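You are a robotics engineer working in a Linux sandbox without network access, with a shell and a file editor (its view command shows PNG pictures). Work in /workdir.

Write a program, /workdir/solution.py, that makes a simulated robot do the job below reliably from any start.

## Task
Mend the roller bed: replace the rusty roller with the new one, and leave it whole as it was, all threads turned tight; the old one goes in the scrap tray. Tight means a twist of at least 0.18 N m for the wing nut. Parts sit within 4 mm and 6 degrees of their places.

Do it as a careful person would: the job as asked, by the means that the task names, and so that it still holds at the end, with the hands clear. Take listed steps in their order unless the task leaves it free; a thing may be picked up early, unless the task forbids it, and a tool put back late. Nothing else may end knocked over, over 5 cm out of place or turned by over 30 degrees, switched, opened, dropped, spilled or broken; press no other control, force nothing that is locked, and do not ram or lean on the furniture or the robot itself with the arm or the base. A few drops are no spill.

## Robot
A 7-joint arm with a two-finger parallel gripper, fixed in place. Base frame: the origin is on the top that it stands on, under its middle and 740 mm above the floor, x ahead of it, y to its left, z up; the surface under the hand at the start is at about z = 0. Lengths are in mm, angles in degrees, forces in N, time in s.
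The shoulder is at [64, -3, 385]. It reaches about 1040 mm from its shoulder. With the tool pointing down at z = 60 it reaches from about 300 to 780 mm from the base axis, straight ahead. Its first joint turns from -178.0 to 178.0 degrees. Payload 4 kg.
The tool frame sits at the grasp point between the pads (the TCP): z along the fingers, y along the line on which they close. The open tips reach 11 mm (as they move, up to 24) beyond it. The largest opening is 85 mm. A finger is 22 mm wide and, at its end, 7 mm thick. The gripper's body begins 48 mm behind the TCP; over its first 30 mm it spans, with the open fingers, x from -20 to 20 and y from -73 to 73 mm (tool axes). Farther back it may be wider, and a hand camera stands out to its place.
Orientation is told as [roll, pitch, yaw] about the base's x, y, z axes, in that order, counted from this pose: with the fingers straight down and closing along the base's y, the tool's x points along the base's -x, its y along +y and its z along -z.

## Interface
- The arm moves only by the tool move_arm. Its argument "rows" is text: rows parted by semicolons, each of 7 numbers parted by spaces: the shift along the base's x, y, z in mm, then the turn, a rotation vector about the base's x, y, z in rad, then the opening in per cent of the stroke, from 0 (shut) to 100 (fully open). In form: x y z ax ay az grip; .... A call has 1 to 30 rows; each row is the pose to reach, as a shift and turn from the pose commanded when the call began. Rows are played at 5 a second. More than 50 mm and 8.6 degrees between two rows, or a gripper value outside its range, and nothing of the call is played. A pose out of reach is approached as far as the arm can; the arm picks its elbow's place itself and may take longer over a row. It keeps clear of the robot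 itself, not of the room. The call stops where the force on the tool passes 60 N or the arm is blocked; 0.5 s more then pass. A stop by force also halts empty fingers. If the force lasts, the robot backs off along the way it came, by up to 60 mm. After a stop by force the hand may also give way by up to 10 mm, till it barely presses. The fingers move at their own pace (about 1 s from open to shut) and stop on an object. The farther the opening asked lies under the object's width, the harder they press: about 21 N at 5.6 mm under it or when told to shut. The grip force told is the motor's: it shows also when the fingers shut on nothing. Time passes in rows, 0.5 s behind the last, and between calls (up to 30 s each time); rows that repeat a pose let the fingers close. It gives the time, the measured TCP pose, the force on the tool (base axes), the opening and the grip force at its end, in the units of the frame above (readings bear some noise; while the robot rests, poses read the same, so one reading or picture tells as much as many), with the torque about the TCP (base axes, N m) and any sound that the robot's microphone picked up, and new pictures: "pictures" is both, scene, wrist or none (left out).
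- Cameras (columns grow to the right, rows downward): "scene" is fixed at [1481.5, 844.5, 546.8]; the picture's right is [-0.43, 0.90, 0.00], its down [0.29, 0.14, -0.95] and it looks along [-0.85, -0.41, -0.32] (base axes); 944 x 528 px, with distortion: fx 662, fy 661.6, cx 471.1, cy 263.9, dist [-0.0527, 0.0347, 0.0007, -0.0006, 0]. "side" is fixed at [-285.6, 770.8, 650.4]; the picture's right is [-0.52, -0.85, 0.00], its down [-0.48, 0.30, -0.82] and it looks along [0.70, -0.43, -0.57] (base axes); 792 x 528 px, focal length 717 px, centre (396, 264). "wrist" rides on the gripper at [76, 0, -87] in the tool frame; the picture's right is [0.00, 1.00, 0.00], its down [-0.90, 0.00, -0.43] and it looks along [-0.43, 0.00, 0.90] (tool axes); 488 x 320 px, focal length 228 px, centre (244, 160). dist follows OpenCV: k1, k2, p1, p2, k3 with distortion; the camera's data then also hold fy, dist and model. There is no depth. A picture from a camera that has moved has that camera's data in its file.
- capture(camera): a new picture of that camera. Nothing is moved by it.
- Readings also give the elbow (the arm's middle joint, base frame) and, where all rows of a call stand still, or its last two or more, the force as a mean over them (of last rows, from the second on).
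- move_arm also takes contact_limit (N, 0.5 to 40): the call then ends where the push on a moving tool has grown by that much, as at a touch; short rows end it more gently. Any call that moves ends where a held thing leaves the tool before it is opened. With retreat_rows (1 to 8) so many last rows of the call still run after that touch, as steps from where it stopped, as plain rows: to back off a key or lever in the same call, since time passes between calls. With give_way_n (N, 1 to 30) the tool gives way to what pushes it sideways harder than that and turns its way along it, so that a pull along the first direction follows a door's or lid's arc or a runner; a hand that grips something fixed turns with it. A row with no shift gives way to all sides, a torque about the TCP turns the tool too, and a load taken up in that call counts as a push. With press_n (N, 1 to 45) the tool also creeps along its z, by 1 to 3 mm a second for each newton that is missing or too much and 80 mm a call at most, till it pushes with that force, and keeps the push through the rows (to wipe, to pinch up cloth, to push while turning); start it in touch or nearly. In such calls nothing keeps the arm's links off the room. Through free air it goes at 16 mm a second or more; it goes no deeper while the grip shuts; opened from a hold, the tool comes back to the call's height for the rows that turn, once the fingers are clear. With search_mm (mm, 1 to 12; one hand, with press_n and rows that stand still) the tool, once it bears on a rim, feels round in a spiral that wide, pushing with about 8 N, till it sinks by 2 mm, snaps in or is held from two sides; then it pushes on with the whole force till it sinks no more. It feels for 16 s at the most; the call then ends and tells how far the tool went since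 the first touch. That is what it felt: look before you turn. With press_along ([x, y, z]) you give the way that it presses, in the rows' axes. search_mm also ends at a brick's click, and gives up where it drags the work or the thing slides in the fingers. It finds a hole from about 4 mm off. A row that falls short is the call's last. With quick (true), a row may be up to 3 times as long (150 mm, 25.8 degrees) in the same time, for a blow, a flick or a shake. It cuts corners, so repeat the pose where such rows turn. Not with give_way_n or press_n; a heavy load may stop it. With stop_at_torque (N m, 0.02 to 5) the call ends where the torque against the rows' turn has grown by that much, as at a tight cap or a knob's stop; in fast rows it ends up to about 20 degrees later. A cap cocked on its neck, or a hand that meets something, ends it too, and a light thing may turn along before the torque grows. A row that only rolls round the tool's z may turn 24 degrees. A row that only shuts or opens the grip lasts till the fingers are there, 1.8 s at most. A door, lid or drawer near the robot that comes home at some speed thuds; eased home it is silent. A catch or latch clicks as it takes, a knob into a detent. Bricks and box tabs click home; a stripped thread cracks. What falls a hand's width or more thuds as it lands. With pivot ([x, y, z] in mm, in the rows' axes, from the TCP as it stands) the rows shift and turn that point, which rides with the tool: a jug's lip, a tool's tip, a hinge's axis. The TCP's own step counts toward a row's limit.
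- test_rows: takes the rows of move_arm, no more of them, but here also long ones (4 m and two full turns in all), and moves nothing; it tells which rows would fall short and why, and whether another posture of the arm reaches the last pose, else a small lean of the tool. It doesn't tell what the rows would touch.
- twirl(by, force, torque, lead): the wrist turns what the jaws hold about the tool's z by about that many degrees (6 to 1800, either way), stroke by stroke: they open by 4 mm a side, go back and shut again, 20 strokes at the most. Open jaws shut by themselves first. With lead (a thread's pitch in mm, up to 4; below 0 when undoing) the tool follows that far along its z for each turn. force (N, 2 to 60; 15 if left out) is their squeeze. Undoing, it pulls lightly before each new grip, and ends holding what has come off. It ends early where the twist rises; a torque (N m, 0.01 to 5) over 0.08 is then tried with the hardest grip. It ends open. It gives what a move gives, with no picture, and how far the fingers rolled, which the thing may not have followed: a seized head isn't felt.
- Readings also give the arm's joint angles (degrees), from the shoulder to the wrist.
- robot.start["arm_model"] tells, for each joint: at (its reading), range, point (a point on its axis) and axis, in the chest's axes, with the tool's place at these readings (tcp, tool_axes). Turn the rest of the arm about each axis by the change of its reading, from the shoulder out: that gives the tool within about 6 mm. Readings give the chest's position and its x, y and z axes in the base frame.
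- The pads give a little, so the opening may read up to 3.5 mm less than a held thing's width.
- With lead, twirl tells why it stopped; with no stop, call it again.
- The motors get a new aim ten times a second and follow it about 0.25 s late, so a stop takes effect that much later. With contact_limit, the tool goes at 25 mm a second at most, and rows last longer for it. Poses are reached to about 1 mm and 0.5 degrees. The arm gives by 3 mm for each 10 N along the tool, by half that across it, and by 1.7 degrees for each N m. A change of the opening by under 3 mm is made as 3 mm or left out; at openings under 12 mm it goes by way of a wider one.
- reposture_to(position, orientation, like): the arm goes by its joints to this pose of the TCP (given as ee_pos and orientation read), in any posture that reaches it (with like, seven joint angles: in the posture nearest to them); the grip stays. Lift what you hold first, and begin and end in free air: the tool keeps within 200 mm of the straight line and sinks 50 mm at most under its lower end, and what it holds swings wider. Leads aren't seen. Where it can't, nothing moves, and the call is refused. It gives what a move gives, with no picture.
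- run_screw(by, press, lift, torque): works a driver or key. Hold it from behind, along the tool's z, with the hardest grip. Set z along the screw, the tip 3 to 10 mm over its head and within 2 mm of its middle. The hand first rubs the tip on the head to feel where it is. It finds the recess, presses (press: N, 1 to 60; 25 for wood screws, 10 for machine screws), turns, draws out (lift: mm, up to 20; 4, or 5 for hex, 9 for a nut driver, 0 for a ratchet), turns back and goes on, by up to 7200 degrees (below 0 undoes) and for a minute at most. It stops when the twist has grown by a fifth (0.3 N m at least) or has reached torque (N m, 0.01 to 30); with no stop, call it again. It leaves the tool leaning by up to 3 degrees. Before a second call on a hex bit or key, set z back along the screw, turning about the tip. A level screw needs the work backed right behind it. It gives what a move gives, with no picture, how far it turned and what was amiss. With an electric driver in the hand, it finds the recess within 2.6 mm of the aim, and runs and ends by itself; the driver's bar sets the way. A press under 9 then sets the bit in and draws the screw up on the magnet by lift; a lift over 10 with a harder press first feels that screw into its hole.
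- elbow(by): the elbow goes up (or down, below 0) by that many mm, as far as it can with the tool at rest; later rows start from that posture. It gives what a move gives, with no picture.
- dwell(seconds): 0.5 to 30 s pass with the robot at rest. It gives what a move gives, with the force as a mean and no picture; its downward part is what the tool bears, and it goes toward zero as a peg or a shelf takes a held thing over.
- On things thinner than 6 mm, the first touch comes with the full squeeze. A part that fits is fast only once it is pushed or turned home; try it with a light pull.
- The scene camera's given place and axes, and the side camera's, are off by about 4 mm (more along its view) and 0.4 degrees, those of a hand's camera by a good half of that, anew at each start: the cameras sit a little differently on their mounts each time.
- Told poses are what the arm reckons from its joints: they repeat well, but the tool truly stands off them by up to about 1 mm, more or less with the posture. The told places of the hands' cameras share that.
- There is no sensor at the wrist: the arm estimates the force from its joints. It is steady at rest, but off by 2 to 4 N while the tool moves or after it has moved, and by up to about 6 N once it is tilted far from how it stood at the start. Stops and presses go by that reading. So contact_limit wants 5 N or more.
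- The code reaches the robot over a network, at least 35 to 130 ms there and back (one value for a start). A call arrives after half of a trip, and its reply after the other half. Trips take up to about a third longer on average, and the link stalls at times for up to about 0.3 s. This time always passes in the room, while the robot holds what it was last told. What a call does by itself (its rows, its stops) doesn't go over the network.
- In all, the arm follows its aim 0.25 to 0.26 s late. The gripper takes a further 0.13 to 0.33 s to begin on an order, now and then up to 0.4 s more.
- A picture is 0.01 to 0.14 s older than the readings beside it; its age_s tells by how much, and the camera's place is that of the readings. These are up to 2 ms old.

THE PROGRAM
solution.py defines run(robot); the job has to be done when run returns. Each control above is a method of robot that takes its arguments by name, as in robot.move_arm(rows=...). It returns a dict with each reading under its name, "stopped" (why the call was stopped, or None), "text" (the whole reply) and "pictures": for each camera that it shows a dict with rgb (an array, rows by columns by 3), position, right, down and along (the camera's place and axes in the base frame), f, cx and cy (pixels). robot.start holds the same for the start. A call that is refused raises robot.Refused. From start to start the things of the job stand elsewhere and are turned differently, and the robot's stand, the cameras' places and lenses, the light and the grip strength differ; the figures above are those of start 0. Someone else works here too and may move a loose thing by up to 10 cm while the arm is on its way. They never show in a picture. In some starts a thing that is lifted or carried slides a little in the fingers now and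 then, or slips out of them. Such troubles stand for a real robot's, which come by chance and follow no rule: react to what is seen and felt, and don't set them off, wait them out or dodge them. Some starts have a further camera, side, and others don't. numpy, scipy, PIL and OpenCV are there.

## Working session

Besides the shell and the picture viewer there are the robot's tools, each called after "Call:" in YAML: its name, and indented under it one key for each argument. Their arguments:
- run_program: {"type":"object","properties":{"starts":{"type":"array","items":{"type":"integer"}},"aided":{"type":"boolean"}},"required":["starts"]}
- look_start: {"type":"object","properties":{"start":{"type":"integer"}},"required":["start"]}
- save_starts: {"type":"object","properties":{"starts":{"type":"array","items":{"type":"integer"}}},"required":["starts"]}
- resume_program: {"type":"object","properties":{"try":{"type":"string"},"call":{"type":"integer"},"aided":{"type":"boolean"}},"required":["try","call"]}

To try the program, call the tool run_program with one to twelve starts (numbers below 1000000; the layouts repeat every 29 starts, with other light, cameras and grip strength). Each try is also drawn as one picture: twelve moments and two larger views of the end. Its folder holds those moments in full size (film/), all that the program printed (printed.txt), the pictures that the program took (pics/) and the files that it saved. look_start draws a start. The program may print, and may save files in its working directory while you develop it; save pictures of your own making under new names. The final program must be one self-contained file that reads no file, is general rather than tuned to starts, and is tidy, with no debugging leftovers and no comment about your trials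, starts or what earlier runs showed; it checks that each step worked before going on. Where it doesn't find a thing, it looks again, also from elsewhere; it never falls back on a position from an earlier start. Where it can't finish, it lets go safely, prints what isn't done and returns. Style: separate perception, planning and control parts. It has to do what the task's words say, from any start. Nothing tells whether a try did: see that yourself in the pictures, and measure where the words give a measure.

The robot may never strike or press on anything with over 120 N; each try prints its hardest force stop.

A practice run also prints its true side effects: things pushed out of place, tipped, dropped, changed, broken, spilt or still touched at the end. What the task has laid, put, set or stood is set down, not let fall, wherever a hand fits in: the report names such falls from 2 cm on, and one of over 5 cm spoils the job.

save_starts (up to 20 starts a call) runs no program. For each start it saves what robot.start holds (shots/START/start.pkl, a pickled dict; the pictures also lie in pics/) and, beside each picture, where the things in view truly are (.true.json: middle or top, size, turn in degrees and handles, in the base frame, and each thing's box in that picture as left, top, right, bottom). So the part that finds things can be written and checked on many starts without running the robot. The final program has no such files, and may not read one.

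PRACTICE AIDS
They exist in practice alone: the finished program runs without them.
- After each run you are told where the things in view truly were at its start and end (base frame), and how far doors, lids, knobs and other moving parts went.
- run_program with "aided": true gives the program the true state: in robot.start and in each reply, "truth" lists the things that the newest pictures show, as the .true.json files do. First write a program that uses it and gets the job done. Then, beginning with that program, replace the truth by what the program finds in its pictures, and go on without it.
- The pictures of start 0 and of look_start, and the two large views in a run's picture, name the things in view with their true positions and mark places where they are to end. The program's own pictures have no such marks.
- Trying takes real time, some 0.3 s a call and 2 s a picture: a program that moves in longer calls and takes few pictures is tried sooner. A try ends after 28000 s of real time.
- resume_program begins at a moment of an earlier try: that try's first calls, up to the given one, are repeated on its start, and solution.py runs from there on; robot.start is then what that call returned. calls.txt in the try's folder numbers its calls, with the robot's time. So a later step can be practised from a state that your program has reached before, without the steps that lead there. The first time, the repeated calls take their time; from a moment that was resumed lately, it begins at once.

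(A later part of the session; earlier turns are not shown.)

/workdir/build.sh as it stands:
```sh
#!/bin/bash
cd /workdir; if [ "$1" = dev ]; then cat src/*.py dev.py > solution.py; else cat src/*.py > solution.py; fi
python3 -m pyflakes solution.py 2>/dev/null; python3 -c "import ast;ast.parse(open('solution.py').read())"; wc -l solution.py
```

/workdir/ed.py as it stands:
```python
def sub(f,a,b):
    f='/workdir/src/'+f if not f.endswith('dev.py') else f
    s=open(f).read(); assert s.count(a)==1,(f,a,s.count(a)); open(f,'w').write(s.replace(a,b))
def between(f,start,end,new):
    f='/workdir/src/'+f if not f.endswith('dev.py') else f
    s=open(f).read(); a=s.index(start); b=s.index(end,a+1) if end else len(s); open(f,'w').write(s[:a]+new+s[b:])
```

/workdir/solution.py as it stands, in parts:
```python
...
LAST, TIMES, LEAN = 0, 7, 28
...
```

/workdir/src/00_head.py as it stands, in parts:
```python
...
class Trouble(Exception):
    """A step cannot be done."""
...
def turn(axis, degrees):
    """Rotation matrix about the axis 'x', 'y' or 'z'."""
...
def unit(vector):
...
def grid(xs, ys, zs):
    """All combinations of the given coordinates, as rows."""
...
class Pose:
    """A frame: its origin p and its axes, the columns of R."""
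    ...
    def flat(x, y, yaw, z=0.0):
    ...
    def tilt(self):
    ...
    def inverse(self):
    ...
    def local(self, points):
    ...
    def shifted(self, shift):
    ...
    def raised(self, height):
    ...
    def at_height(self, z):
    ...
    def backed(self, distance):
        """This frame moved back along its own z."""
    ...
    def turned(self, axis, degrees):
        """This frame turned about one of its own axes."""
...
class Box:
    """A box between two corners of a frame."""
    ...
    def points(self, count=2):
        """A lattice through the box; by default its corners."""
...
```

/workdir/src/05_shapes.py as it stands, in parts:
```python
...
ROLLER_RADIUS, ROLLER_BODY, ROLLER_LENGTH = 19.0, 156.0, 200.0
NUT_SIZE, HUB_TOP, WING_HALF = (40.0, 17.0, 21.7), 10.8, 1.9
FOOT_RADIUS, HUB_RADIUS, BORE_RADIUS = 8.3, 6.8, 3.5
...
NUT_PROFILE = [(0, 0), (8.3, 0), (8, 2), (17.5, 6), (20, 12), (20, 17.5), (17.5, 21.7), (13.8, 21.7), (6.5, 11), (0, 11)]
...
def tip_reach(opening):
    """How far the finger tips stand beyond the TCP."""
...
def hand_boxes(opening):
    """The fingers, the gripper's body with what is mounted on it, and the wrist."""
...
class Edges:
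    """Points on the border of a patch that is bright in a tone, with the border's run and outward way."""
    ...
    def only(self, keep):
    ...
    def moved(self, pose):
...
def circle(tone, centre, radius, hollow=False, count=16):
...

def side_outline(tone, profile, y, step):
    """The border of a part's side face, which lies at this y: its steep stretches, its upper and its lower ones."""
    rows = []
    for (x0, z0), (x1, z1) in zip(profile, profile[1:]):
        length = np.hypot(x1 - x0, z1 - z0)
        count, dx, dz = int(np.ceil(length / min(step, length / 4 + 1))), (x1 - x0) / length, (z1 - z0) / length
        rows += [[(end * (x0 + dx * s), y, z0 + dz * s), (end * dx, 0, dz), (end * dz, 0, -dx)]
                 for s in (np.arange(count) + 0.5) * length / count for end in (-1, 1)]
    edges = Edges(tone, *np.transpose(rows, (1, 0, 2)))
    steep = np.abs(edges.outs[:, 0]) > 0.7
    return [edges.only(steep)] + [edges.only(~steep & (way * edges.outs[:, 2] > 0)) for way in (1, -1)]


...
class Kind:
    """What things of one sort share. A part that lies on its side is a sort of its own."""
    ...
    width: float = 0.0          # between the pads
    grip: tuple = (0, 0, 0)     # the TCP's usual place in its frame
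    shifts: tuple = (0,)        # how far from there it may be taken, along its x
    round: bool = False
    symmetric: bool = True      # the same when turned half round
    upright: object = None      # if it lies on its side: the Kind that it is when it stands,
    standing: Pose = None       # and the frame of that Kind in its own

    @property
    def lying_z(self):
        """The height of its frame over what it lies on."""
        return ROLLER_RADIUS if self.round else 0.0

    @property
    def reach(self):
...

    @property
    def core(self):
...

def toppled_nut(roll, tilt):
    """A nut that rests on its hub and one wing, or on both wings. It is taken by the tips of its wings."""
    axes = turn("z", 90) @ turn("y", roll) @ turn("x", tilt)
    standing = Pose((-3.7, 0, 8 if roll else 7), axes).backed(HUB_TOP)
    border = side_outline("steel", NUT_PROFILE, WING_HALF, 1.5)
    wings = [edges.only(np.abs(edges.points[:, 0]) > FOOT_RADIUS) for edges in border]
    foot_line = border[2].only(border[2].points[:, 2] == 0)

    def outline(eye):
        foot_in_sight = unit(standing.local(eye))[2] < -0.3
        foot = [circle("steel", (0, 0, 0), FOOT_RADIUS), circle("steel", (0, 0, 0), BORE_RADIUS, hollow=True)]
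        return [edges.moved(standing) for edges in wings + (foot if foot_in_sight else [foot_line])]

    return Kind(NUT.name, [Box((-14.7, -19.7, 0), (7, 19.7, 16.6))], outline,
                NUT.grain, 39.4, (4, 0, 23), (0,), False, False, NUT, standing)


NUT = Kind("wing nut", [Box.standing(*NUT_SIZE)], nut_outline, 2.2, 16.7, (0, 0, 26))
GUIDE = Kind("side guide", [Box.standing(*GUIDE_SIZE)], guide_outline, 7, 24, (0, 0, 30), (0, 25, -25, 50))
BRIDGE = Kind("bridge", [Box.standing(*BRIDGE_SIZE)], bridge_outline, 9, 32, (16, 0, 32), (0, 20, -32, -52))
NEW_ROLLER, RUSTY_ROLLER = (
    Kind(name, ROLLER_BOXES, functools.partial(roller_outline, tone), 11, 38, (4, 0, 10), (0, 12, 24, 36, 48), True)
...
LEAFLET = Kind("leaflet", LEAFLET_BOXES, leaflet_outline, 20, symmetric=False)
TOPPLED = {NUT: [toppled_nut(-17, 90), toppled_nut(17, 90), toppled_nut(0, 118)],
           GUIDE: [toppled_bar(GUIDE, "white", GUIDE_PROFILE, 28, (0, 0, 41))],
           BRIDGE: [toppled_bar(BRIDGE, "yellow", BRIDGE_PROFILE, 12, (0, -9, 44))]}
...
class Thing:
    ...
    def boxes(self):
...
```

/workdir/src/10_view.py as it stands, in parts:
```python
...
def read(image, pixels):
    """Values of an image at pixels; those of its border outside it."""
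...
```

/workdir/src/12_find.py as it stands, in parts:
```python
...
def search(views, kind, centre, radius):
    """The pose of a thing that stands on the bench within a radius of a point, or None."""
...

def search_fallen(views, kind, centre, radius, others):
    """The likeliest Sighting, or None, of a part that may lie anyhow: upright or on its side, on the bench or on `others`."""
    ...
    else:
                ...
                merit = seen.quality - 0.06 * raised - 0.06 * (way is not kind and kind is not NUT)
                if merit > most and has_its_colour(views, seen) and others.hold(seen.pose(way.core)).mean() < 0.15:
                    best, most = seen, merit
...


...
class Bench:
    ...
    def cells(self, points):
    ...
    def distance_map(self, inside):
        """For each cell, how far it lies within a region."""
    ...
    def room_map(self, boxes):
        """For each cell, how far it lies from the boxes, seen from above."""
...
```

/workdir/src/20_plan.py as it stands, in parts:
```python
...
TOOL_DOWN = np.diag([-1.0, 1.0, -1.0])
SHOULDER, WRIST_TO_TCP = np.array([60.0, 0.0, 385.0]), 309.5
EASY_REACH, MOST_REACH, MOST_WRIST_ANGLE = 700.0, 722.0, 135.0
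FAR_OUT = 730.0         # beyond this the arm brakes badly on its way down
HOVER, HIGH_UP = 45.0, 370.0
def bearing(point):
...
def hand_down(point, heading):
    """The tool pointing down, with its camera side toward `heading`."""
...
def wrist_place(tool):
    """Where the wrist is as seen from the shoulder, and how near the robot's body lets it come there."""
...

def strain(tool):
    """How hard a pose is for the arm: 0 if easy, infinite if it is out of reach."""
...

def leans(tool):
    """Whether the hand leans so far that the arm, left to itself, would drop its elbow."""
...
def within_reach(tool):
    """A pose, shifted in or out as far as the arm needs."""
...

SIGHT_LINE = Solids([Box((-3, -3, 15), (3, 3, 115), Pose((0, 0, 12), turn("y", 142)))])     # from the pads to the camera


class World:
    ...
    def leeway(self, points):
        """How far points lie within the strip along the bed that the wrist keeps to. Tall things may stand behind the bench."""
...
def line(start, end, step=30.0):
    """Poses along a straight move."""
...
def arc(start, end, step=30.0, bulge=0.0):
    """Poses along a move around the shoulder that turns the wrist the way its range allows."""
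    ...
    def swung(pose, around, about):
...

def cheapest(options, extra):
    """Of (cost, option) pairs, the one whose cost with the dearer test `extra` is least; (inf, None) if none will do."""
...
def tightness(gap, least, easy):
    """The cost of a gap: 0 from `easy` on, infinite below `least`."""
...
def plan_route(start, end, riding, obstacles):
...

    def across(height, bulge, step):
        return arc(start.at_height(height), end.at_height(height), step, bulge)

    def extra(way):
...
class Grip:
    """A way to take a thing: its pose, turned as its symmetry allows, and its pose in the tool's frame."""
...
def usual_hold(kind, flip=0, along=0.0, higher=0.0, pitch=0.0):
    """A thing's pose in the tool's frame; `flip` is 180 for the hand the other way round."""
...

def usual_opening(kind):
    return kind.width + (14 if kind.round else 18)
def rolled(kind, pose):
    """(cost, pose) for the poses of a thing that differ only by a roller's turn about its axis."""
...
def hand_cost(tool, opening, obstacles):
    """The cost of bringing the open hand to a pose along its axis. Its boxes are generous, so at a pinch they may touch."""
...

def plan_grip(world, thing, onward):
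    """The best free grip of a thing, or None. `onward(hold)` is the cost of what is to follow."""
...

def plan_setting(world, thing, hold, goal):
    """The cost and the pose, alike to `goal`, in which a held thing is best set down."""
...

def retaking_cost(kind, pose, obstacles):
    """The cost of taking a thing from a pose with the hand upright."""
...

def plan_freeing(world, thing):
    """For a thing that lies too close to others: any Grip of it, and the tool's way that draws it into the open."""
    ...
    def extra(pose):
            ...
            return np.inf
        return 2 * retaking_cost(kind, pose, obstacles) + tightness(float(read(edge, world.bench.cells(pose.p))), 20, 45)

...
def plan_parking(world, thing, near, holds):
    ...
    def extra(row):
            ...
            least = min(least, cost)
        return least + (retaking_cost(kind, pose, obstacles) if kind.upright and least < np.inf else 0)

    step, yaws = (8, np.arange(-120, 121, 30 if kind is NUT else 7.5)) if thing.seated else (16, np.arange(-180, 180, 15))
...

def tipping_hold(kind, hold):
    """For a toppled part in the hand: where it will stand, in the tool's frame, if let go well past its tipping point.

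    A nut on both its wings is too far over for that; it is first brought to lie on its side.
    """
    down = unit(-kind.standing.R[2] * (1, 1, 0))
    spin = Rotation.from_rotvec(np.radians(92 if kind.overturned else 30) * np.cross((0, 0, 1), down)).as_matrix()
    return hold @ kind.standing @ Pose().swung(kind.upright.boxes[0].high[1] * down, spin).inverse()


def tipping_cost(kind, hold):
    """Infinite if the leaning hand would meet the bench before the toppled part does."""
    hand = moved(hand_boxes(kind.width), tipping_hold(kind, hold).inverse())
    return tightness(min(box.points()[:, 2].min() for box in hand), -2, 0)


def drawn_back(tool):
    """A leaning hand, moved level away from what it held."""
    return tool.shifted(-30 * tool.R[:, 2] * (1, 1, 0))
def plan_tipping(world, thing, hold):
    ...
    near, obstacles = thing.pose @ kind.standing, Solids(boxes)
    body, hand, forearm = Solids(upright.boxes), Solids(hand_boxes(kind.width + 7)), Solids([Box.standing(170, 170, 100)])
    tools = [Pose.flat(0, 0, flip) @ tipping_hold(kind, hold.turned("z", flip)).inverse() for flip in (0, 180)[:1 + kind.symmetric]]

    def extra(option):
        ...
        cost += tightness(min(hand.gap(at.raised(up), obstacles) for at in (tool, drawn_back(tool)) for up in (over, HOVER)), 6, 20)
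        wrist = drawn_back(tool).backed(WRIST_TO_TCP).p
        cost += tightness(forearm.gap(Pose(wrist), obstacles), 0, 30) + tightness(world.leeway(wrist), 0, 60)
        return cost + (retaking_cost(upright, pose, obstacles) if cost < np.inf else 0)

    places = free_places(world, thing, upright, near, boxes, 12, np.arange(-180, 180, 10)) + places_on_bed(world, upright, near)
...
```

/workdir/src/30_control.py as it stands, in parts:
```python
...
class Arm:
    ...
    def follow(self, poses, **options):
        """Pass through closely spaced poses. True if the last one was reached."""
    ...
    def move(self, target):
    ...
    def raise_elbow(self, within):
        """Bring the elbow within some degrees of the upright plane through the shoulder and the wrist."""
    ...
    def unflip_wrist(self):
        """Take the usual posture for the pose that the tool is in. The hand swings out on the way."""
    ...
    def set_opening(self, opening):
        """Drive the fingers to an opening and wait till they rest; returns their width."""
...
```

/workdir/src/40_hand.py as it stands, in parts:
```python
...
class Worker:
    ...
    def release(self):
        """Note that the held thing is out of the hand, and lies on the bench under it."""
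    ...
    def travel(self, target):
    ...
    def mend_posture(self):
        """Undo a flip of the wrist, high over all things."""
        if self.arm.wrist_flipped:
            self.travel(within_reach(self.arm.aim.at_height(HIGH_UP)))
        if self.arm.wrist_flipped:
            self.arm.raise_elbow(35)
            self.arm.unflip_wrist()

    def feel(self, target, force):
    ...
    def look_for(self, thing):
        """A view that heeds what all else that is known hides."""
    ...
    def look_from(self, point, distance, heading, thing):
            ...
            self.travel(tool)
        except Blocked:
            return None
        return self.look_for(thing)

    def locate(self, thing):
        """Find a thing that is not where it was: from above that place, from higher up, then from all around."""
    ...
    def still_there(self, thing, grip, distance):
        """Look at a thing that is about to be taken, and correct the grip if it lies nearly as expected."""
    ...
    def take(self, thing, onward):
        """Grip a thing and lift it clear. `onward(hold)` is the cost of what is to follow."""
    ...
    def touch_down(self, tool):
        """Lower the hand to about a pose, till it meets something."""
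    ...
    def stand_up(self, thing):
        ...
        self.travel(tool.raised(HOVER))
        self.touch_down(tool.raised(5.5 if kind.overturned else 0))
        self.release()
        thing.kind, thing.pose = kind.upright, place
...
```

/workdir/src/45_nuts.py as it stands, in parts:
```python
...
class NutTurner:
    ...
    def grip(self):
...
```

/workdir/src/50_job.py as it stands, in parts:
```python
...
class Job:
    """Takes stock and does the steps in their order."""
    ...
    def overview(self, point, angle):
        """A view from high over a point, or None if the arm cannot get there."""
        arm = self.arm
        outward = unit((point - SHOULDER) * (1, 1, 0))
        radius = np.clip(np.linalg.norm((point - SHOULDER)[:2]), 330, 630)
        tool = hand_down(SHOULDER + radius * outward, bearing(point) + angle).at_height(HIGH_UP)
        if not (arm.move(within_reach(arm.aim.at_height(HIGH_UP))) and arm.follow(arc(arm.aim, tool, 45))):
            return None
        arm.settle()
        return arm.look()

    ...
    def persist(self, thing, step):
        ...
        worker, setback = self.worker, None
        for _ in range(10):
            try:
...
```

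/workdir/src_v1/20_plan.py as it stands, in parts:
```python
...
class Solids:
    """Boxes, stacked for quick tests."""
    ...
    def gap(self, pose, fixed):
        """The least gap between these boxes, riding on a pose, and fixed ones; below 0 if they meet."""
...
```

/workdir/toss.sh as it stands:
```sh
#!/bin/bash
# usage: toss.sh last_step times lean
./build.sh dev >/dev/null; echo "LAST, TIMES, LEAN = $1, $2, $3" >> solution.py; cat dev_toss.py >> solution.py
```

```bash
cd /workdir; cp -r src src_v2; python3 - <<'E'
from ed import *
# ---- shapes
sub('05_shapes.py','''def side_outline(''','''def upturned_nut_outline(eye):
    """The ring of the foot and the lower rims of the wings."""
    ring = circle("steel", (0, 0, 0), FOOT_RADIUS, count=24)
    rims = grid([-16, -14.5, -13, -11.5, 11.5, 13, 14.5, 16], [-WING_HALF, WING_HALF], [0])
    rims[:, 2] = np.interp(np.abs(rims[:, 0]), *np.transpose(NUT_PROFILE[2:4]))
    return [ring.only(np.abs(ring.points[:, 1]) > 2.5), circle("steel", (0, 0, 0), BORE_RADIUS, hollow=True),
            Edges("steel", rims, (1, 0, 0), np.sign(rims) * (0, 1, 0))]


def side_outline(''')
sub('05_shapes.py','NUT_SIZE, HUB_TOP, WING_HALF = (40.0, 17.0, 21.7), 10.8, 1.9','NUT_SIZE, HUB_TOP, WING_HALF, WING_TIP_Z = (40.0, 17.0, 21.7), 10.8, 1.9, 14.7')
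sub('05_shapes.py','''    @property
    def overturned(self):
        """Whether it lies farther over than on its side."""
        return self.standing.tilt > 100

''','')
between('05_shapes.py','def toppled_nut(','NUT = Kind(','''def toppled_nut(roll, tilt):
    """A nut that rests on its hub and one wing, or on both wings. It is taken by the wing tips, which lie over its frame."""
    axes = turn("z", 90) @ turn("y", roll) @ turn("x", tilt)
    hull = np.concatenate([circle("steel", (0, 0, z), 8).points for z in (0, HUB_TOP)]
                          + [grid([-x, x], [-WING_HALF, WING_HALF], [z]) for x, z in NUT_PROFILE]) @ axes.T
    standing = Pose((-WING_TIP_Z * axes[0, 2], 0, -hull[:, 2].min()), axes)
    border = side_outline("steel", NUT_PROFILE, WING_HALF, 1.5)
    wings = [edges.only(np.abs(edges.points[:, 0]) > FOOT_RADIUS) for edges in border]
    foot_line = border[2].only(border[2].points[:, 2] == 0)

    def outline(eye):
        groups = upturned_nut_outline(eye)
        if tilt < 180:
            groups = wings + (groups[:2] if unit(standing.local(eye))[2] < -0.3 else [foot_line])
        return [edges.moved(standing) for edges in groups]

    return Kind(NUT.name, [Box(hull.min(0) + standing.p, hull.max(0) + standing.p)], outline,
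                NUT.grain, 39.4, (0, 0, 23), (0,), False, False, NUT, standing)


''')
sub('05_shapes.py','toppled_nut(0, 118)],','toppled_nut(0, 118), toppled_nut(0, 180)],')
# ---- find
sub('12_find.py','''def search_fallen(''','''def can_lie_so(seen, others):
    """Whether a sighting keeps out of the other things and, if it is a nut above the bench, has one of them under it."""
    afloat = seen.kind.small and seen.pose.p[2] > 10 and not others.hold(seen.pose(grid([-8, 0, 8], [-8, 0, 8], [-6, -12]))).any()
    return not afloat and others.hold(seen.pose(seen.kind.core)).mean() < 0.15


def search_fallen(''')
sub('12_find.py','and others.hold(seen.pose(way.core)).mean() < 0.15:','and can_lie_so(seen, others):')
# ---- plan
sub('20_plan.py','SHOULDER, WRIST_TO_TCP = np.array([60.0, 0.0, 385.0]), 309.5','SHOULDER, UPPER_ARM, FOREARM, WRIST_TO_TCP = np.array([60.0, 0.0, 385.0]), 420.0, 314.0, 309.5')
sub('20_plan.py','''def strain(tool):''','''def wrist_joints(tool):
    """How the wrist stands while the elbow is up: its roll, its bend and the turn of the hand."""
    wrist = wrist_place(tool)[0]
    reach = np.linalg.norm(wrist)
    fold = np.arccos(np.clip((reach ** 2 + FOREARM ** 2 - UPPER_ARM ** 2) / (2 * reach * FOREARM), -1, 1))
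    slope = np.degrees(np.arctan2(np.hypot(*wrist[:2]), -wrist[2]) - fold)
    R = (turn("z", bearing(wrist + SHOULDER)) @ turn("y", -slope) @ hand_down(wrist, 0).R).T @ tool.R
    return np.degrees([np.arctan2(R[1, 2], -R[0, 2]), np.arccos(np.clip(R[2, 2], -1, 1)), np.arctan2(R[2, 1], R[2, 0])])


def straightened(tool):
    """The hand brought upright by the shortest turn."""
    axis = np.cross(tool.R[:, 2], (0, 0, -1))
    return tool.swung(tool.p, Rotation.from_rotvec(axis / np.sinc(1 - tool.tilt / 180)).as_matrix())


def strain(tool):''')
sub('20_plan.py','''    def across(height, bulge, step):
        return arc(start.at_height(height), end.at_height(height), step, bulge)
''','''    def across(height, bulge, step):
        return sweep(start.at_height(height), end.at_height(height), step, bulge)
''')
sub('20_plan.py','''def cheapest(''','''def sweep(start, end, step, bulge):
    """An arc; made with the hand upright if the leaning hand would bring the wrist near straight, where it flips."""
    poses = arc(start, end, step, bulge)
    if leans(start) or leans(end):
        bends = [wrist_joints(pose)[1] for pose in [start] + poses]
        if min(bends) < min(30, bends[0], bends[-1]) - 3:
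            first, last = straightened(start), straightened(end)
            poses = line(start, first) + arc(first, last, step, bulge) + line(last, end)
    return [within_reach(pose) for pose in poses]


def cheapest(''')
sub('20_plan.py','''def usual_opening(kind):''','''def leaning_holds(kind):
    """(cost, hold) for a toppled nut, with its wing tips in the lower corners of the pads.

    The hand leans one way to take it, and ends leaning the other way when the nut is to stand.
    It can lean less far to its camera's side.
    """
    holds = []
    for cost, flip, way, last_lean in ((0, 180, 1, 42), (40, 0, -1, 55)):
        tool = hand_down((0, 0, 0), flip).turned("y", way * (kind.standing.tilt - release_tilt(kind) - last_lean))
        corner = np.array([11.0 * way, 0, tip_reach(kind.width)])
        shift = -tool(corner - (3.5 * way, 0, 3.3))[0], 0, -tool(corner)[2]
        holds.append((cost, tool.shifted(shift).inverse()))
    return holds


def release_tilt(kind):
    """The tilt at which a toppled part is let go to stand up. A nut that is upside down gets only to its side in one go."""
    return max(24.0, kind.standing.tilt - 94) if kind.small else 30.0


def usual_opening(kind):''')
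between('20_plan.py','def plan_grip(','def plan_setting(','''def leaning_cost(world, tool, obstacles):
    """The cost of leaning the hand far: for the room that the forearm needs and for the ranges of the wrist's joints."""
    wrist = tool.backed(WRIST_TO_TCP).p
    joints = np.unwrap([wrist_joints(at) for at in line(straightened(tool).raised(HOVER), tool)], period=360, axis=0)
    return (tightness(FOREARM_ROOM.gap(Pose(wrist), obstacles), 0, 30) + tightness(world.leeway(wrist), 0, 60)
            + tightness(joints[:, 1].min(), 12, 30) + tightness(185 - np.abs(joints).max(), 0, 35))


def taking_cost(world, tool, opening, obstacles):
    """The cost of a tool pose for taking something, but for the arm's strain."""
    cost = hand_cost(tool, opening, obstacles)
    return cost + (leaning_cost(world, tool, obstacles) if cost < np.inf and tool.tilt < 150 and tool.p[2] < 28 else 0)


def usual_holds(kind, shifts):
    """(cost, hold) for the ways to hold a thing with the hand about upright."""
    return [(1.5 * abs(askew) + abs(along) * (1 if kind.round else 4) + higher * (2 if kind.round else 20) + 2.5 * abs(pitch),
             usual_hold(kind, flip, along, higher, pitch).turned("z", askew))
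            for flip, askew, along, higher, pitch in itertools.product(
                (0, 180), (0, -15, 15, -30, 30) if kind is NUT else (0,), shifts,
                (0, 5) if kind.round else (0, 2.5), (0, -10, 10, -20, 20))]


def plan_grip(world, thing, onward):
    """The best free grip of a thing, or None. `onward(hold)` is the cost of what is to follow."""
    kind, obstacles, options, later = thing.kind, world.obstacles(thing), [], {}
    holds = usual_holds(kind, (0,) if thing.seated else kind.shifts) + (leaning_holds(kind) if kind.upright is NUT else [])
    for cost, hold in holds:
        for more, pose in rolled(kind, thing.pose):
            tool = pose @ hold.inverse()
            more += strain(tool) + strain(tool.backed(HOVER))
            options += [(cost + more + 2 * less, Grip(pose, hold, usual_opening(kind) - less)) for less in (0, 4, 8)]

    def extra(grip):
        cost = taking_cost(world, grip.tool, grip.opening, obstacles) + 60 * (SIGHT_LINE.gap(grip.tool, obstacles) < 0)
        if cost < np.inf and grip.hold not in later:
            later[grip.hold] = min(400.0, onward(grip.hold))
        return cost + later.get(grip.hold, 0.0)

    return cheapest(options, extra)[1]


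''')
between('20_plan.py','def retaking_cost(','def plan_freeing(','''def retaking_cost(world, kind, pose, obstacles, holds=None):
    """The cost of taking a thing from a pose in one of some holds; by default with the hand upright."""
    tools = [(cost, pose @ hold.inverse()) for cost, hold in holds or [(0, usual_hold(kind, flip)) for flip in (0, 180)]]
    return cheapest([(cost + strain(tool) + strain(tool.raised(90)), tool) for cost, tool in tools],
                    lambda tool: taking_cost(world, tool, usual_opening(kind) - 4, obstacles))[0]


''')
sub('20_plan.py','2 * retaking_cost(kind, pose, obstacles)','2 * retaking_cost(world, kind, pose, obstacles)')
sub('20_plan.py','''        return least + (retaking_cost(kind, pose, obstacles) if kind.upright and least < np.inf else 0)
''','''        if kind.upright and least < np.inf:
            least += 2 * retaking_cost(world, kind, pose, obstacles, kind.small and leaning_holds(kind))
        return least
''')
between('20_plan.py','def tipping_hold(','def drawn_back(','''def tipping_hold(kind, hold):
    """For a toppled part in the hand: where it will stand, in the tool's frame, if let go well past its tipping point."""
    down = unit(-kind.standing.R[2] * (1, 1, 0)) if kind.standing.tilt < 179 else -kind.standing.R[0] * (0, 1, 0)
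    spin = Rotation.from_rotvec(np.radians(release_tilt(kind)) * np.cross((0, 0, 1), down)).as_matrix()
    return hold @ kind.standing @ Pose().swung(kind.upright.boxes[0].high[1] * down, spin).inverse()


def tipping_drop(kind, hold):
    """How far over the bench a toppled part still is when the leaning hand gets down to it."""
    hand = moved(hand_boxes(kind.width), tipping_hold(kind, hold).inverse())
    return max(0.0, -min(box.points()[:, 2].min() for box in hand))


def tipping_cost(kind, hold):
    return tightness(-tipping_drop(kind, hold), -5 if kind.small else -2, 0)


''')
sub('20_plan.py','''    body, hand, forearm = Solids(upright.boxes), Solids(hand_boxes(kind.width + 7)), Solids([Box.standing(170, 170, 100)])
    tools = [Pose.flat(0, 0, flip) @ tipping_hold(kind, hold.turned("z", flip)).inverse() for flip in (0, 180)[:1 + kind.symmetric]]
''','''    body, hand = Solids(upright.boxes), Solids(hand_boxes(kind.width + 7))
    height = max(1.5, tipping_drop(kind, hold)) if kind.small else 0.0
    tools = [Pose.flat(0, 0, flip, height) @ tipping_hold(kind, hold.turned("z", flip)).inverse()
             for flip in (0, 180)[:1 + kind.symmetric]]
''')
sub('20_plan.py','''        wrist = drawn_back(tool).backed(WRIST_TO_TCP).p
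        cost += tightness(forearm.gap(Pose(wrist), obstacles), 0, 30) + tightness(world.leeway(wrist), 0, 60)
        return cost + (retaking_cost(upright, pose, obstacles) if cost < np.inf else 0)
''','''        if cost < np.inf:
            cost += leaning_cost(world, drawn_back(tool), obstacles)
        return cost + (retaking_cost(world, upright, pose, obstacles) if cost < np.inf else 0)
''')
sub('20_plan.py','''# from the pads to the camera
''','''# from the pads to the camera
FOREARM_ROOM = Solids([Box.standing(170, 170, 100)])                                        # over the wrist
''')
sub('40_hand.py','''        self.touch_down(tool.raised(5.5 if kind.overturned else 0))
''','''        if kind.small:
            self.feel(tool, self.TOUCH)
        else:
            self.touch_down(tool)
''')
E
cat > t29.py <<'E'
from lib import *
np.set_printoptions(precision=1,suppress=True)
for K in TOPPLED[NUT]:
    print(K.standing.tilt.__round__(),K.boxes[0].low,K.boxes[0].high,K.standing.p)
    for c,h in leaning_holds(K)+[(0,usual_hold(K))]:
        T=h.inverse(); T2=tipping_hold(K,h).inverse()
        print('  tcp',T.p,'up',-T.R[:,2],'lean %.0f'%(180-T.tilt),'cam z %.0f'%T((76,0,-87))[2],'patch in tool',h(K.standing((0,0,14.7))),'low %.1f'%min(b.points()[:,2].min() for b in moved(hand_boxes(57),T)),
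         '| lean %.0f cam z %.0f drop %.1f'%(180-T2.tilt,T2((76,0,-87))[2],tipping_drop(K,h)),straightened(T2).tilt.__round__(1))
E
python3 t29.py
```

```text
90 [-14.7 -19.7   0. ] [ 7.  19.7 15.9] [-14.7   0.    8. ]
  tcp [14.6 -0.  15.9] up [ 0.4 -0.   0.9] lean 24 cam z 126 patch in tool [10.1 -0.  13.1] low -5.9 | lean 42 cam z 47 drop 0.0 180.0
  tcp [11.  -0.  19.8] up [ 0.2 -0.   1. ] lean 11 cam z 91 patch in tool [-8.5  0.  13.7] low -0.9 | lean 55 cam z 144 drop 0.0 180.0
  tcp [ 0.  0. 23.] up [-0. -0.  1.] lean 0 cam z 110 patch in tool [ 0.  0. 15.] low 4.1 | lean 66 cam z 128 drop 2.7 180.0
90 [-14.7 -19.7   0. ] [ 7.  19.7 15.9] [-14.7   0.    8. ]
  tcp [14.6 -0.  15.9] up [ 0.4 -0.   0.9] lean 24 cam z 126 patch in tool [10.1 -0.  13.1] low -5.9 | lean 42 cam z 47 drop 0.0 180.0
  tcp [11.  -0.  19.8] up [ 0.2 -0.   1. ] lean 11 cam z 91 patch in tool [-8.5  0.  13.7] low -0.9 | lean 55 cam z 144 drop 0.0 180.0
  tcp [ 0.  0. 23.] up [-0. -0.  1.] lean 0 cam z 110 patch in tool [ 0.  0. 15.] low 4.1 | lean 66 cam z 128 drop 2.7 180.0
118 [-16.7 -20.    0. ] [ 7.1 20.  19.2] [-13.    0.   12.1]
  tcp [19.6 -0.   5. ] up [ 0.8 -0.   0.6] lean 52 cam z 118 patch in tool [12.2 -0.  15.3] low -15.3 | lean 42 cam z 50 drop 0.0 180.0
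  tcp [17.8 -0.  10.4] up [ 0.6 -0.   0.8] lean 39 cam z 30 patch in tool [-10.6   0.   15.2] low -11.3 | lean 55 cam z 146 drop 0.0 180.0
  tcp [ 0.  0. 23.] up [-0. -0.  1.] lean 0 cam z 110 patch in tool [ 0.   0.  17.8] low 4.1 | lean 94 cam z 85 drop 64.7 180.0
180 [ -8. -20.   0.] [ 8.  20.  21.7] [-0.   0.  21.7]
  tcp [19.6 -0.   5. ] up [ 0.8 -0.   0.6] lean 52 cam z 118 patch in tool [13.6 -0.  14.2] low -15.3 | lean 42 cam z 43 drop 0.0 180.0
  tcp [17.8 -0.  10.4] up [ 0.6 -0.   0.8] lean 39 cam z 30 patch in tool [-11.7   0.   13.8] low -11.3 | lean 55 cam z 139 drop 0.0 180.0
  tcp [ 0.  0. 23.] up [-0. -0.  1.] lean 0 cam z 110 patch in tool [ 0.  0. 16.] low 4.1 | lean 94 cam z 78 drop 71.9 180.0
```

```bash
cd /workdir; python3 - <<'E'
from ed import *
sub('20_plan.py','''        corner = np.array([11.0 * way, 0, tip_reach(kind.width)])
        shift = -tool(corner - (3.5 * way, 0, 3.3))[0], 0, -tool(corner)[2]
''','''        corner = np.array([-11.0 * way, 0, tip_reach(kind.width)])
        shift = -tool(corner + (3.5 * way, 0, -3.3))[0], 0, -tool(corner)[2]
''')
sub('20_plan.py',' if kind.standing.tilt < 179 else -kind.standing.R[0] * (0, 1, 0)','')
sub('05_shapes.py','toppled_nut(0, 180)','toppled_nut(0, 179)')
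sub('05_shapes.py','if tilt < 180:','if tilt < 150:')
E
python3 t29.py; cat t18.py | head -40
```

```text
90 [-14.7 -19.7   0. ] [ 7.  19.7 15.9] [-14.7   0.    8. ]
  tcp [ 0.9 -0.  24.8] up [ 0.4 -0.   0.9] lean 24 cam z 135 patch in tool [-6.1 -0.  15.7] low 3.0 | lean 42 cam z 38 drop 0.0 180.0
  tcp [-3.7 -0.  24. ] up [ 0.2 -0.   1. ] lean 11 cam z 95 patch in tool [ 6.7  0.  15. ] low 3.3 | lean 55 cam z 132 drop 1.8 180.0
  tcp [ 0.  0. 23.] up [-0. -0.  1.] lean 0 cam z 110 patch in tool [ 0.  0. 15.] low 4.1 | lean 66 cam z 128 drop 2.7 180.0
90 [-14.7 -19.7   0. ] [ 7.  19.7 15.9] [-14.7   0.    8. ]
  tcp [ 0.9 -0.  24.8] up [ 0.4 -0.   0.9] lean 24 cam z 135 patch in tool [-6.1 -0.  15.7] low 3.0 | lean 42 cam z 38 drop 0.0 180.0
  tcp [-3.7 -0.  24. ] up [ 0.2 -0.   1. ] lean 11 cam z 95 patch in tool [ 6.7  0.  15. ] low 3.3 | lean 55 cam z 132 drop 1.8 180.0
  tcp [ 0.  0. 23.] up [-0. -0.  1.] lean 0 cam z 110 patch in tool [ 0.  0. 15.] low 4.1 | lean 66 cam z 128 drop 2.7 180.0
118 [-16.7 -20.    0. ] [ 7.1 20.  19.2] [-13.    0.   12.1]
  tcp [10.3 -0.  22.4] up [ 0.8 -0.   0.6] lean 52 cam z 136 patch in tool [-7.2 -0.  18.7] low 2.0 | lean 42 cam z 40 drop 0.0 180.0
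  tcp [ 6.1  0.  24.2] up [ 0.6 -0.   0.8] lean 39 cam z 44 patch in tool [ 7.2  0.  18.6] low 2.6 | lean 55 cam z 134 drop 0.1 180.0
  tcp [ 0.  0. 23.] up [-0. -0.  1.] lean 0 cam z 110 patch in tool [ 0.   0.  17.8] low 4.1 | lean 94 cam z 85 drop 64.7 180.0
179 [ -8.3 -20.    0. ] [ 7.9 20.  21.9] [-0.3  0.  21.7]
  tcp [10.3 -0.  22.4] up [ 0.8 -0.   0.6] lean 52 cam z 136 patch in tool [-5.7 -0.  17.6] low 2.0 | lean 42 cam z 33 drop 4.9 180.0
  tcp [ 6.1  0.  24.2] up [ 0.6 -0.   0.8] lean 39 cam z 44 patch in tool [ 6.1  0.  17.2] low 2.6 | lean 55 cam z 127 drop 7.1 180.0
  tcp [ 0.  0. 23.] up [-0. -0.  1.] lean 0 cam z 110 patch in tool [ 0.  0. 16.] low 4.1 | lean 94 cam z 78 drop 71.7 180.0
from t10 import *
for i in range(int(sys.argv[1]),29,2):
    w=world_of(i)
    plan_waiting(w,w.things[:3],w.things[3:5])
    for th in w.things[:5]: th.pose=th.parking
    s=''
    w.things[0].pose=w.things[0].seat; w.things[1].pose=w.things[1].seat
    for th in (w.things[2],):
        k=th.kind; tk=TOPPLED[k][0]; t0=time.time(); th.kind=tk
        r=plan_tipping(w,th,usual_hold(tk)); th.kind=k
        if r is None: s+=' | NONE %.0fs'%(time.time()-t0); continue
        s+=' | z%.0f d%.0f %.0fs'%(r[0].p[2],r[0].distance(th.pose),time.time()-t0)
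    print(i,s,flush=True)
```

```bash
cd /workdir; python3 - <<'E'
from ed import *
between('20_plan.py','def tipping_cost(','def drawn_back(','''def tipping_cost(kind, hold):
    """Infinite if a toppled part cannot be stood up in this hold."""
    if tipping_hold(kind, hold).tilt < 180 - MOST_LEAN:
        return np.inf
    return tightness(-tipping_drop(kind, hold), -8 if kind.small else -2, 0)


''')
sub('20_plan.py','EASY_REACH, MOST_REACH, MOST_WRIST_ANGLE = 700.0, 722.0, 135.0','EASY_REACH, MOST_REACH, MOST_WRIST_ANGLE, MOST_LEAN = 700.0, 722.0, 135.0, 64.0')
sub('40_hand.py','''        if self.arm.wrist_flipped:
            self.travel(within_reach(self.arm.aim.at_height(HIGH_UP)))
        if self.arm.wrist_flipped:
            self.arm.raise_elbow(35)
            self.arm.unflip_wrist()
''','''        arm = self.arm
        if arm.wrist_flipped:
            arm.move(arm.aim.turned("z", arm.joints[6] - np.clip(arm.joints[6], -145, 145)))
            self.travel(within_reach(straightened(arm.aim).at_height(HIGH_UP)))
        if arm.wrist_flipped:
            arm.raise_elbow(35)
            arm.unflip_wrist()
''')
sub('40_hand.py','''        except Blocked:
            return None
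        return self.look_for(thing)
''','''        except Blocked:
            self.mend_posture()
            return None
        return self.look_for(thing)
''')
sub('50_job.py','for _ in range(10):','for _ in range(14):')
E
./toss.sh 0 5 28
```

```text
(no output)
```

Call:
run_program:
  starts: [34,35]
  aided: true

```text
start 34: the program ran to its end; ended at 657 s after 256 calls; force stops 0; side effects: bed nut1 on the floor; picture: runs/035_start34/film.png
truly, at the start (base frame, mm): roller middle [271.0, 371.0, 47.0], turned 45.0 degrees; roller middle [317.0, 416.0, 47.0], turned 45.0 degrees; new roller middle [161.0, 288.0, 27.0], turned 45.0 degrees; roller middle [407.0, 506.0, 47.0], turned 45.0 degrees; side guide middle [407.0, 371.0, 68.0], turned 45.0 degrees; side guide middle [272.0, 506.0, 68.0], turned 45.0 degrees; gauge bridge middle [339.0, 438.0, 97.0], turned 45.0 degrees; wing nut middle [407.0, 371.0, 123.0], turned 45.0 degrees; wing nut middle [272.0, 506.0, 123.0], turned 45.0 degrees; rusty roller middle [362.0, 461.0, 47.0], turned 45.0 degrees; bed scrap top [498.0, 649.0, 4.0], turned 44.0 degrees; leaflet middle [142.0, 677.0, 133.0], turned 52.0 degrees
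truly, at the end (base frame, mm): roller middle [271.0, 371.0, 47.0], turned 45.0 degrees; roller middle [317.0, 416.0, 47.0], turned 45.0 degrees; new roller middle [161.0, 288.0, 27.0], turned 45.0 degrees; roller middle [407.0, 506.0, 47.0], turned 45.0 degrees; side guide middle [407.0, 371.0, 68.0], turned 45.0 degrees; side guide middle [272.0, 506.0, 68.0], turned 45.0 degrees; gauge bridge middle [339.0, 438.0, 97.0], turned 45.0 degrees; wing nut middle [439.0, 394.0, -729.0], turned -52.0 degrees; wing nut middle [272.0, 506.0, 123.0], turned 45.0 degrees; rusty roller middle [362.0, 461.0, 47.0], turned 45.0 degrees; bed scrap top [498.0, 649.0, 4.0], turned 44.0 degrees; leaflet middle [142.0, 677.0, 133.0], turned 52.0 degrees
Stopped: the hand cannot get at the wing nut. Not done: toss; toss; toss; end.
back #116; locate wing nut #117; TOSS; locate wing nut #146; draw_free wing nut #157; back #169; locate wing nut #171; TOSS; locate wing nut #196; draw_free wing nut #254; back #254 calls 257 t 657.3

start 35: the program ran to its end; ended at 676 s after 379 calls; force stops 0; side effects: none; picture: runs/035_start35/film.png
truly, at the start (base frame, mm): roller middle [236.0, 335.0, 47.0], turned 45.0 degrees; roller middle [281.0, 380.0, 47.0], turned 45.0 degrees; new roller middle [126.0, 253.0, 27.0], turned 45.0 degrees; roller middle [372.0, 471.0, 47.0], turned 45.0 degrees; side guide middle [371.0, 336.0, 68.0], turned 45.0 degrees; side guide middle [237.0, 470.0, 68.0], turned 45.0 degrees; gauge bridge middle [304.0, 403.0, 97.0], turned 45.0 degrees; wing nut middle [371.0, 336.0, 123.0], turned 45.0 degrees; wing nut middle [237.0, 470.0, 123.0], turned 45.0 degrees; rusty roller middle [327.0, 426.0, 47.0], turned 45.0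 degrees; bed scrap top [436.0, 699.0, 4.0], turned 33.0 degrees
truly, at the end (base frame, mm): roller middle [236.0, 335.0, 47.0], turned 45.0 degrees; roller middle [281.0, 380.0, 47.0], turned 45.0 degrees; new roller middle [126.0, 253.0, 27.0], turned 45.0 degrees; roller middle [372.0, 471.0, 47.0], turned 45.0 degrees; side guide middle [371.0, 337.0, 68.0], turned 45.0 degrees; side guide middle [237.0, 470.0, 68.0], turned 45.0 degrees; gauge bridge middle [304.0, 403.0, 97.0], turned 45.0 degrees; wing nut middle [445.0, 329.0, 11.0], turned -74.0 degrees; wing nut middle [237.0, 470.0, 123.0], turned 45.0 degrees; rusty roller middle [327.0, 426.0, 47.0], turned 45.0 degrees; bed scrap top [436.0, 699.0, 4.0], turned 33.0 degrees; scrap tray middle [436.0, 699.0, 20.0], turned 33.0 degrees
The roller bed is mended.
TOSS; locate wing nut #124; draw_free wing nut #135; back #156; locate wing nut #158; TOSS; locate wing nut #207; stand_up wing nut #216; stand_up wing nut #243; locate wing nut #268; TOSS; locate wing nut #295; TOSS; locate wing nut #321; draw_free wing nut #330; back #341; locate wing nut #343; TOSS; locate wing nut #368; back #377 calls 380 t 676.3
```

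```bash
cd /workdir; cat > t30.py <<'E'
import sys,glob,re
for d in sorted(glob.glob('/workdir/runs/%s*'%sys.argv[1])):
    print('==',d[14:]); on=False
    for l in open(d+'/log.txt'):
        if '> locate' in l: on=True
        if on and re.search(r'^ *= |stand_up|draw_free|> park|^ *#|SHORT|still_there.*False|^! ',l): print(re.sub(r' +',' ',l.strip())[:150])
E
python3 t30.py 035
```

```text
== 035_start34
= [482. 352.7 -0.3][ 0. 0. 81.3] ERR [-1. 0.7 -0.4] yaw -0.7 tilt 0
= False
= [430.6 353.3 0. ][ 0. 0. -156.5] ERR [-0.4 1.3 -0.1] yaw 0.5 tilt 0
> draw_free wing nut #157
= False
= [486.4 355.3 -0. ][ 0. 0. 157.7] ERR [-0.6 1.3 -0.2] yaw -0.3 tilt 0
= False
= [ 66.1 477.1 -0. ][ 0. 0. 164.1] ERR [-205.9 -28.9 -112.2] yaw -60.9 tilt 0
> draw_free wing nut #254
== 035_start35
= [372.7 291.5 -0.1][ 0. 0. -141.] ERR [ 1.7 0.5 -0.3] yaw -0.0 tilt 0
> draw_free wing nut #135
= False
= [397.8 260.2 0. ][ 0. 0. 174.] ERR [ 0.8 0.2 -0.1] yaw 0.0 tilt 0
= False
= TOPPLED [389.3 302.8 0. ][ 0. 0. 148.3] ERR [ 1.6 -0.2 -0. ] yaw -0.7 tilt 90
> stand_up wing nut #216
> park #229
#240 t417 [377.8 250.5 25.4] F [0.8, -2.5, 1.3] Tz -0.09 w 39.1 stopped in row 2: the force on the tool changed by as much as was asked; the commanded
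> stand_up wing nut #243
= [565.3 509.7 -0.2][ 0. 0. -162.8] ERR [ 1.3 0.7 -0.3] yaw 0.2 tilt 0
= False
= [446.1 327.9 -0. ][ 0. 0. -75.9] ERR [ 1.1 -0.1 -0.2] yaw 0.1 tilt 0
= False
= [472.8 358.5 -0.1][ 0. 0. 55.4] ERR [ 0.8 0.5 -0.2] yaw -0.6 tilt 0
> draw_free wing nut #330
= False
= [489.7 342.6 -0. ][ 0. 0. 10.1] ERR [ 1.7 0.6 -0.2] yaw -0.9 tilt 0
= False
= [445.7 328.9 0. ][ 0. 0. 106.4] ERR [ 0.7 -0.1 -0.1] yaw 0.4 tilt 0
```

```bash
cd /workdir; cat > dev_toss.py <<'E'

# ---- toss a part again and again (development) ----
_R = np.random.default_rng(); _steps = Job.steps
def _steps2(self):
    S = _steps(self); th = S[LAST][1]
    def toss(th):
        w, arm, world = self.worker, self.arm, self.world
        w.take(th, lambda hold: 0.0)
        edge, room, obs = world.bench.distance_map(world.bench.top), world.bench.room_map(world.boxes(th)), world.obstacles(th)
        for _ in range(20000):
            p = world.bed(_R.uniform((-400, -200, 0), (400, 200, 0)))
            if read(edge, world.bench.cells(p)) < 70 or read(room, world.bench.cells(p)) < 25: continue
            up = Pose.flat(p[0], p[1], _R.uniform(0, 360)) @ w.hold.inverse()
            t = up.turned('x', _R.choice([-LEAN, LEAN]))
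            body = hand_boxes(arm.width + 16) + moved(th.kind.boxes, w.hold)
            t = t.raised(4 - min(b.points()[:, 2].min() for b in moved(body, t)))
            if strain(t) + strain(t.raised(70)) + strain(up.raised(110)) < np.inf and Solids(body).gap(t, obs) > 3 and Solids(body).gap(t.raised(50), obs) > 10 and leaning_cost(world, t, obs) < 30 and (not th.kind.reach > 50 or Solids(th.kind.boxes).gap(up @ w.hold, Solids(world.boxes(th))) > 15): break
        else: raise Trouble('no toss place')
        w.travel(t); arm.set_opening(arm.width + 16); w.release(); arm.move(t.raised(70))
        th.lost = True; _S['ev'].append('TOSS')
    return S[:LAST + 1] + [('toss', th, toss)] * TIMES + [('end', th, lambda n: None)]
Job.steps = _steps2
E
./toss.sh 0 6 50
```

```text
(no output)
```

Call:
run_program:
  starts: [36,37]
  aided: true

```text
start 36: the program ran to its end; ended at 580 s after 341 calls; force stops 0; side effects: none; picture: runs/036_start36/film.png
truly, at the start (base frame, mm): roller middle [655.0, -117.0, 47.0], turned 135.0 degrees; roller middle [610.0, -72.0, 47.0], turned 135.0 degrees; new roller middle [737.0, -228.0, 27.0], turned 135.0 degrees; roller middle [519.0, 19.0, 47.0], turned 135.0 degrees; side guide middle [654.0, 18.0, 68.0], turned 135.0 degrees; side guide middle [520.0, -116.0, 68.0], turned 135.0 degrees; gauge bridge middle [587.0, -49.0, 97.0], turned 135.0 degrees; wing nut middle [654.0, 18.0, 123.0], turned 135.0 degrees; wing nut middle [520.0, -116.0, 123.0], turned 135.0 degrees; rusty roller middle [564.0, -27.0, 47.0], turned 135.0 degrees; bed scrap top [317.0, 143.0, 4.0], turned 144.0 degrees; leaflet middle [293.0, -245.0, 133.0], turned 138.0 degrees
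truly, at the end (base frame, mm): roller middle [655.0, -117.0, 47.0], turned 135.0 degrees; roller middle [610.0, -72.0, 47.0], turned 135.0 degrees; new roller middle [737.0, -228.0, 27.0], turned 135.0 degrees; roller middle [519.0, 19.0, 47.0], turned 135.0 degrees; side guide middle [654.0, 18.0, 68.0], turned 135.0 degrees; side guide middle [520.0, -116.0, 68.0], turned 135.0 degrees; gauge bridge middle [587.0, -49.0, 97.0], turned 135.0 degrees; wing nut middle [477.0, 165.0, 11.0], turned 177.0 degrees; wing nut middle [520.0, -116.0, 123.0], turned 135.0 degrees; rusty roller middle [564.0, -27.0, 47.0], turned 135.0 degrees; bed scrap top [317.0, 143.0, 4.0], turned 144.0 degrees; scrap tray middle [317.0, 143.0, 20.0], turned 144.0 degrees
The roller bed is mended.
TOSS; locate wing nut #128; stand_up wing nut #142; locate wing nut #164; TOSS; locate wing nut #198; TOSS; locate wing nut #229; TOSS; locate wing nut #261; TOSS; locate wing nut #292; TOSS; locate wing nut #325; back #339 calls 342 t 579.9

start 37: the program ran to its end; ended at 522 s after 311 calls; force stops 0; side effects: none; picture: runs/036_start37/film.png
truly, at the start (base frame, mm): roller middle [165.0, 264.0, 47.0], turned 45.0 degrees; roller middle [211.0, 310.0, 47.0], turned 45.0 degrees; new roller middle [75.0, 460.0, 19.0], turned -48.0 degrees; roller middle [301.0, 400.0, 47.0], turned 45.0 degrees; side guide middle [301.0, 265.0, 68.0], turned 45.0 degrees; side guide middle [166.0, 400.0, 68.0], turned 45.0 degrees; gauge bridge middle [233.0, 332.0, 97.0], turned 45.0 degrees; wing nut middle [301.0, 265.0, 123.0], turned 45.0 degrees; wing nut middle [166.0, 400.0, 123.0], turned 45.0 degrees; rusty roller middle [256.0, 355.0, 47.0], turned 45.0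 degrees; bed scrap top [399.0, 701.0, 4.0], turned 11.0 degrees
truly, at the end (base frame, mm): roller middle [165.0, 264.0, 47.0], turned 45.0 degrees; roller middle [211.0, 310.0, 47.0], turned 45.0 degrees; new roller middle [75.0, 460.0, 19.0], turned -48.0 degrees; roller middle [301.0, 400.0, 47.0], turned 45.0 degrees; side guide middle [301.0, 265.0, 68.0], turned 45.0 degrees; side guide middle [166.0, 400.0, 68.0], turned 45.0 degrees; gauge bridge middle [233.0, 332.0, 97.0], turned 45.0 degrees; wing nut middle [372.0, 429.0, 11.0], turned 20.0 degrees; wing nut middle [166.0, 400.0, 123.0], turned 45.0 degrees; rusty roller middle [256.0, 355.0, 47.0], turned 45.0 degrees; bed scrap top [399.0, 701.0, 4.0], turned 11.0 degrees; scrap tray middle [399.0, 701.0, 20.0], turned 11.0 degrees
The roller bed is mended.
TOSS; locate wing nut #133; TOSS; locate wing nut #169; TOSS; locate wing nut #201; TOSS; locate wing nut #233; TOSS; locate wing nut #266; TOSS; locate wing nut #296; back #309 calls 312 t 522.0
```

```bash
cd /workdir; python3 t30.py 036
```

```text
== 036_start36
= TOPPLED [502.6 228.5 0.1][ 0. 0. -29.1] ERR [-0.4 -0.8 0.2] yaw -0.1 tilt 118
> stand_up wing nut #142
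= [499.9 234.8 0.1][ 0. 0. 20.1] ERR [-0.1 -0.2 -0. ] yaw 0.1 tilt 0
= False
= [506.6 156.4 0.1][0. 0. 2.1] ERR [-0.4 -0.6 -0.1] yaw 0.1 tilt 0
= False
= [428.5 272.2 -0. ][ 0. 0. 35.8] ERR [ 0.5 0.2 -0.2] yaw 0.8 tilt 0
= False
= [390.2 302.9 -0. ][ 0. 0. 51.8] ERR [ 0.2 -1.1 -0.2] yaw -1.2 tilt 0
= False
= [488.9 227.3 -0.1][ 0. 0. 44.8] ERR [-0.1 -0.7 -0.2] yaw -0.2 tilt 0
= False
= [476.8 164.7 0. ][ 0. 0. -3.7] ERR [-0.2 -0.3 -0.1] yaw -0.7 tilt 0
== 036_start37
= [472.6 541.1 -0.1][ 0. 0. -11.3] ERR [ 0.6 -0.9 -0.2] yaw -0.3 tilt 0
= False
= [532.8 525.2 -0.3][ 0. 0. 59.] ERR [-0.2 -0.8 -0.4] yaw 0.0 tilt 0
= False
= [473.6 528.6 0.1][ 0. 0. 36.2] ERR [ 0.6 -0.4 -0.1] yaw 0.2 tilt 0
= False
= [335.1 474.7 -0.2][ 0. 0. 81.1] ERR [ 0.1 -1.3 -0.4] yaw 0.1 tilt 0
= False
= [375.7 477.4 0. ][ 0. 0. 42.8] ERR [-0.3 -0.6 -0.1] yaw -0.2 tilt 0
= False
= [371.9 427.5 -0.2][ 0. 0. 19.3] ERR [-0.1 -1.5 -0.4] yaw -0.7 tilt 0
```

```bash
cd /workdir; python3 - <<'E'
from ed import *
sub('20_plan.py','return max(24.0, kind.standing.tilt - 94) if kind.small else 30.0','return max(30.0, kind.standing.tilt - 90)')
E
python3 t29.py | cut -c1-170 | tail -12; ./toss.sh 0 6 68
```

```text
90 [-14.7 -19.7   0. ] [ 7.  19.7 15.9] [-14.7   0.    8. ]
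  tcp [-1.3  0.  24.6] up [ 0.3 -0.   1. ] lean 18 cam z 131 patch in tool [-6.3 -0.  15.4] low 3.2 | lean 42 cam z 38 drop 0.0 180.0
  tcp [-5.8  0.  23.1] up [ 0.1 -0.   1. ] lean 5 cam z 103 patch in tool [ 7.1  0.  14.6] low 3.3 | lean 55 cam z 132 drop 2.3 180.0
  tcp [ 0.  0. 23.] up [-0. -0.  1.] lean 0 cam z 110 patch in tool [ 0.  0. 15.] low 4.1 | lean 60 cam z 134 drop 0.0 180.0
118 [-16.7 -20.    0. ] [ 7.1 20.  19.2] [-13.    0.   12.1]
  tcp [ 8.4 -0.  23.4] up [ 0.7 -0.   0.7] lean 46 cam z 138 patch in tool [-7.2 -0.  18.7] low 2.3 | lean 42 cam z 40 drop 0.0 180.0
  tcp [ 4.   0.  24.7] up [ 0.5 -0.   0.8] lean 33 cam z 56 patch in tool [ 7.2  0.  18.5] low 2.8 | lean 55 cam z 134 drop 0.1 180.0
  tcp [ 0.  0. 23.] up [-0. -0.  1.] lean 0 cam z 110 patch in tool [ 0.   0.  17.8] low 4.1 | lean 88 cam z 97 drop 41.7 180.0
179 [ -8.3 -20.    0. ] [ 7.9 20.  21.9] [-0.3  0.  21.7]
  tcp [ 9.1 -0.  23.1] up [ 0.7 -0.   0.7] lean 48 cam z 138 patch in tool [-5.8 -0.  17.5] low 2.2 | lean 42 cam z 32 drop 6.1 180.0
  tcp [ 4.7  0.  24.5] up [ 0.6 -0.   0.8] lean 35 cam z 52 patch in tool [ 6.2  0.  17.1] low 2.7 | lean 55 cam z 126 drop 8.3 180.0
  tcp [ 0.  0. 23.] up [-0. -0.  1.] lean 0 cam z 110 patch in tool [ 0.  0. 16.] low 4.1 | lean 90 cam z 85 drop 53.2 180.0
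```

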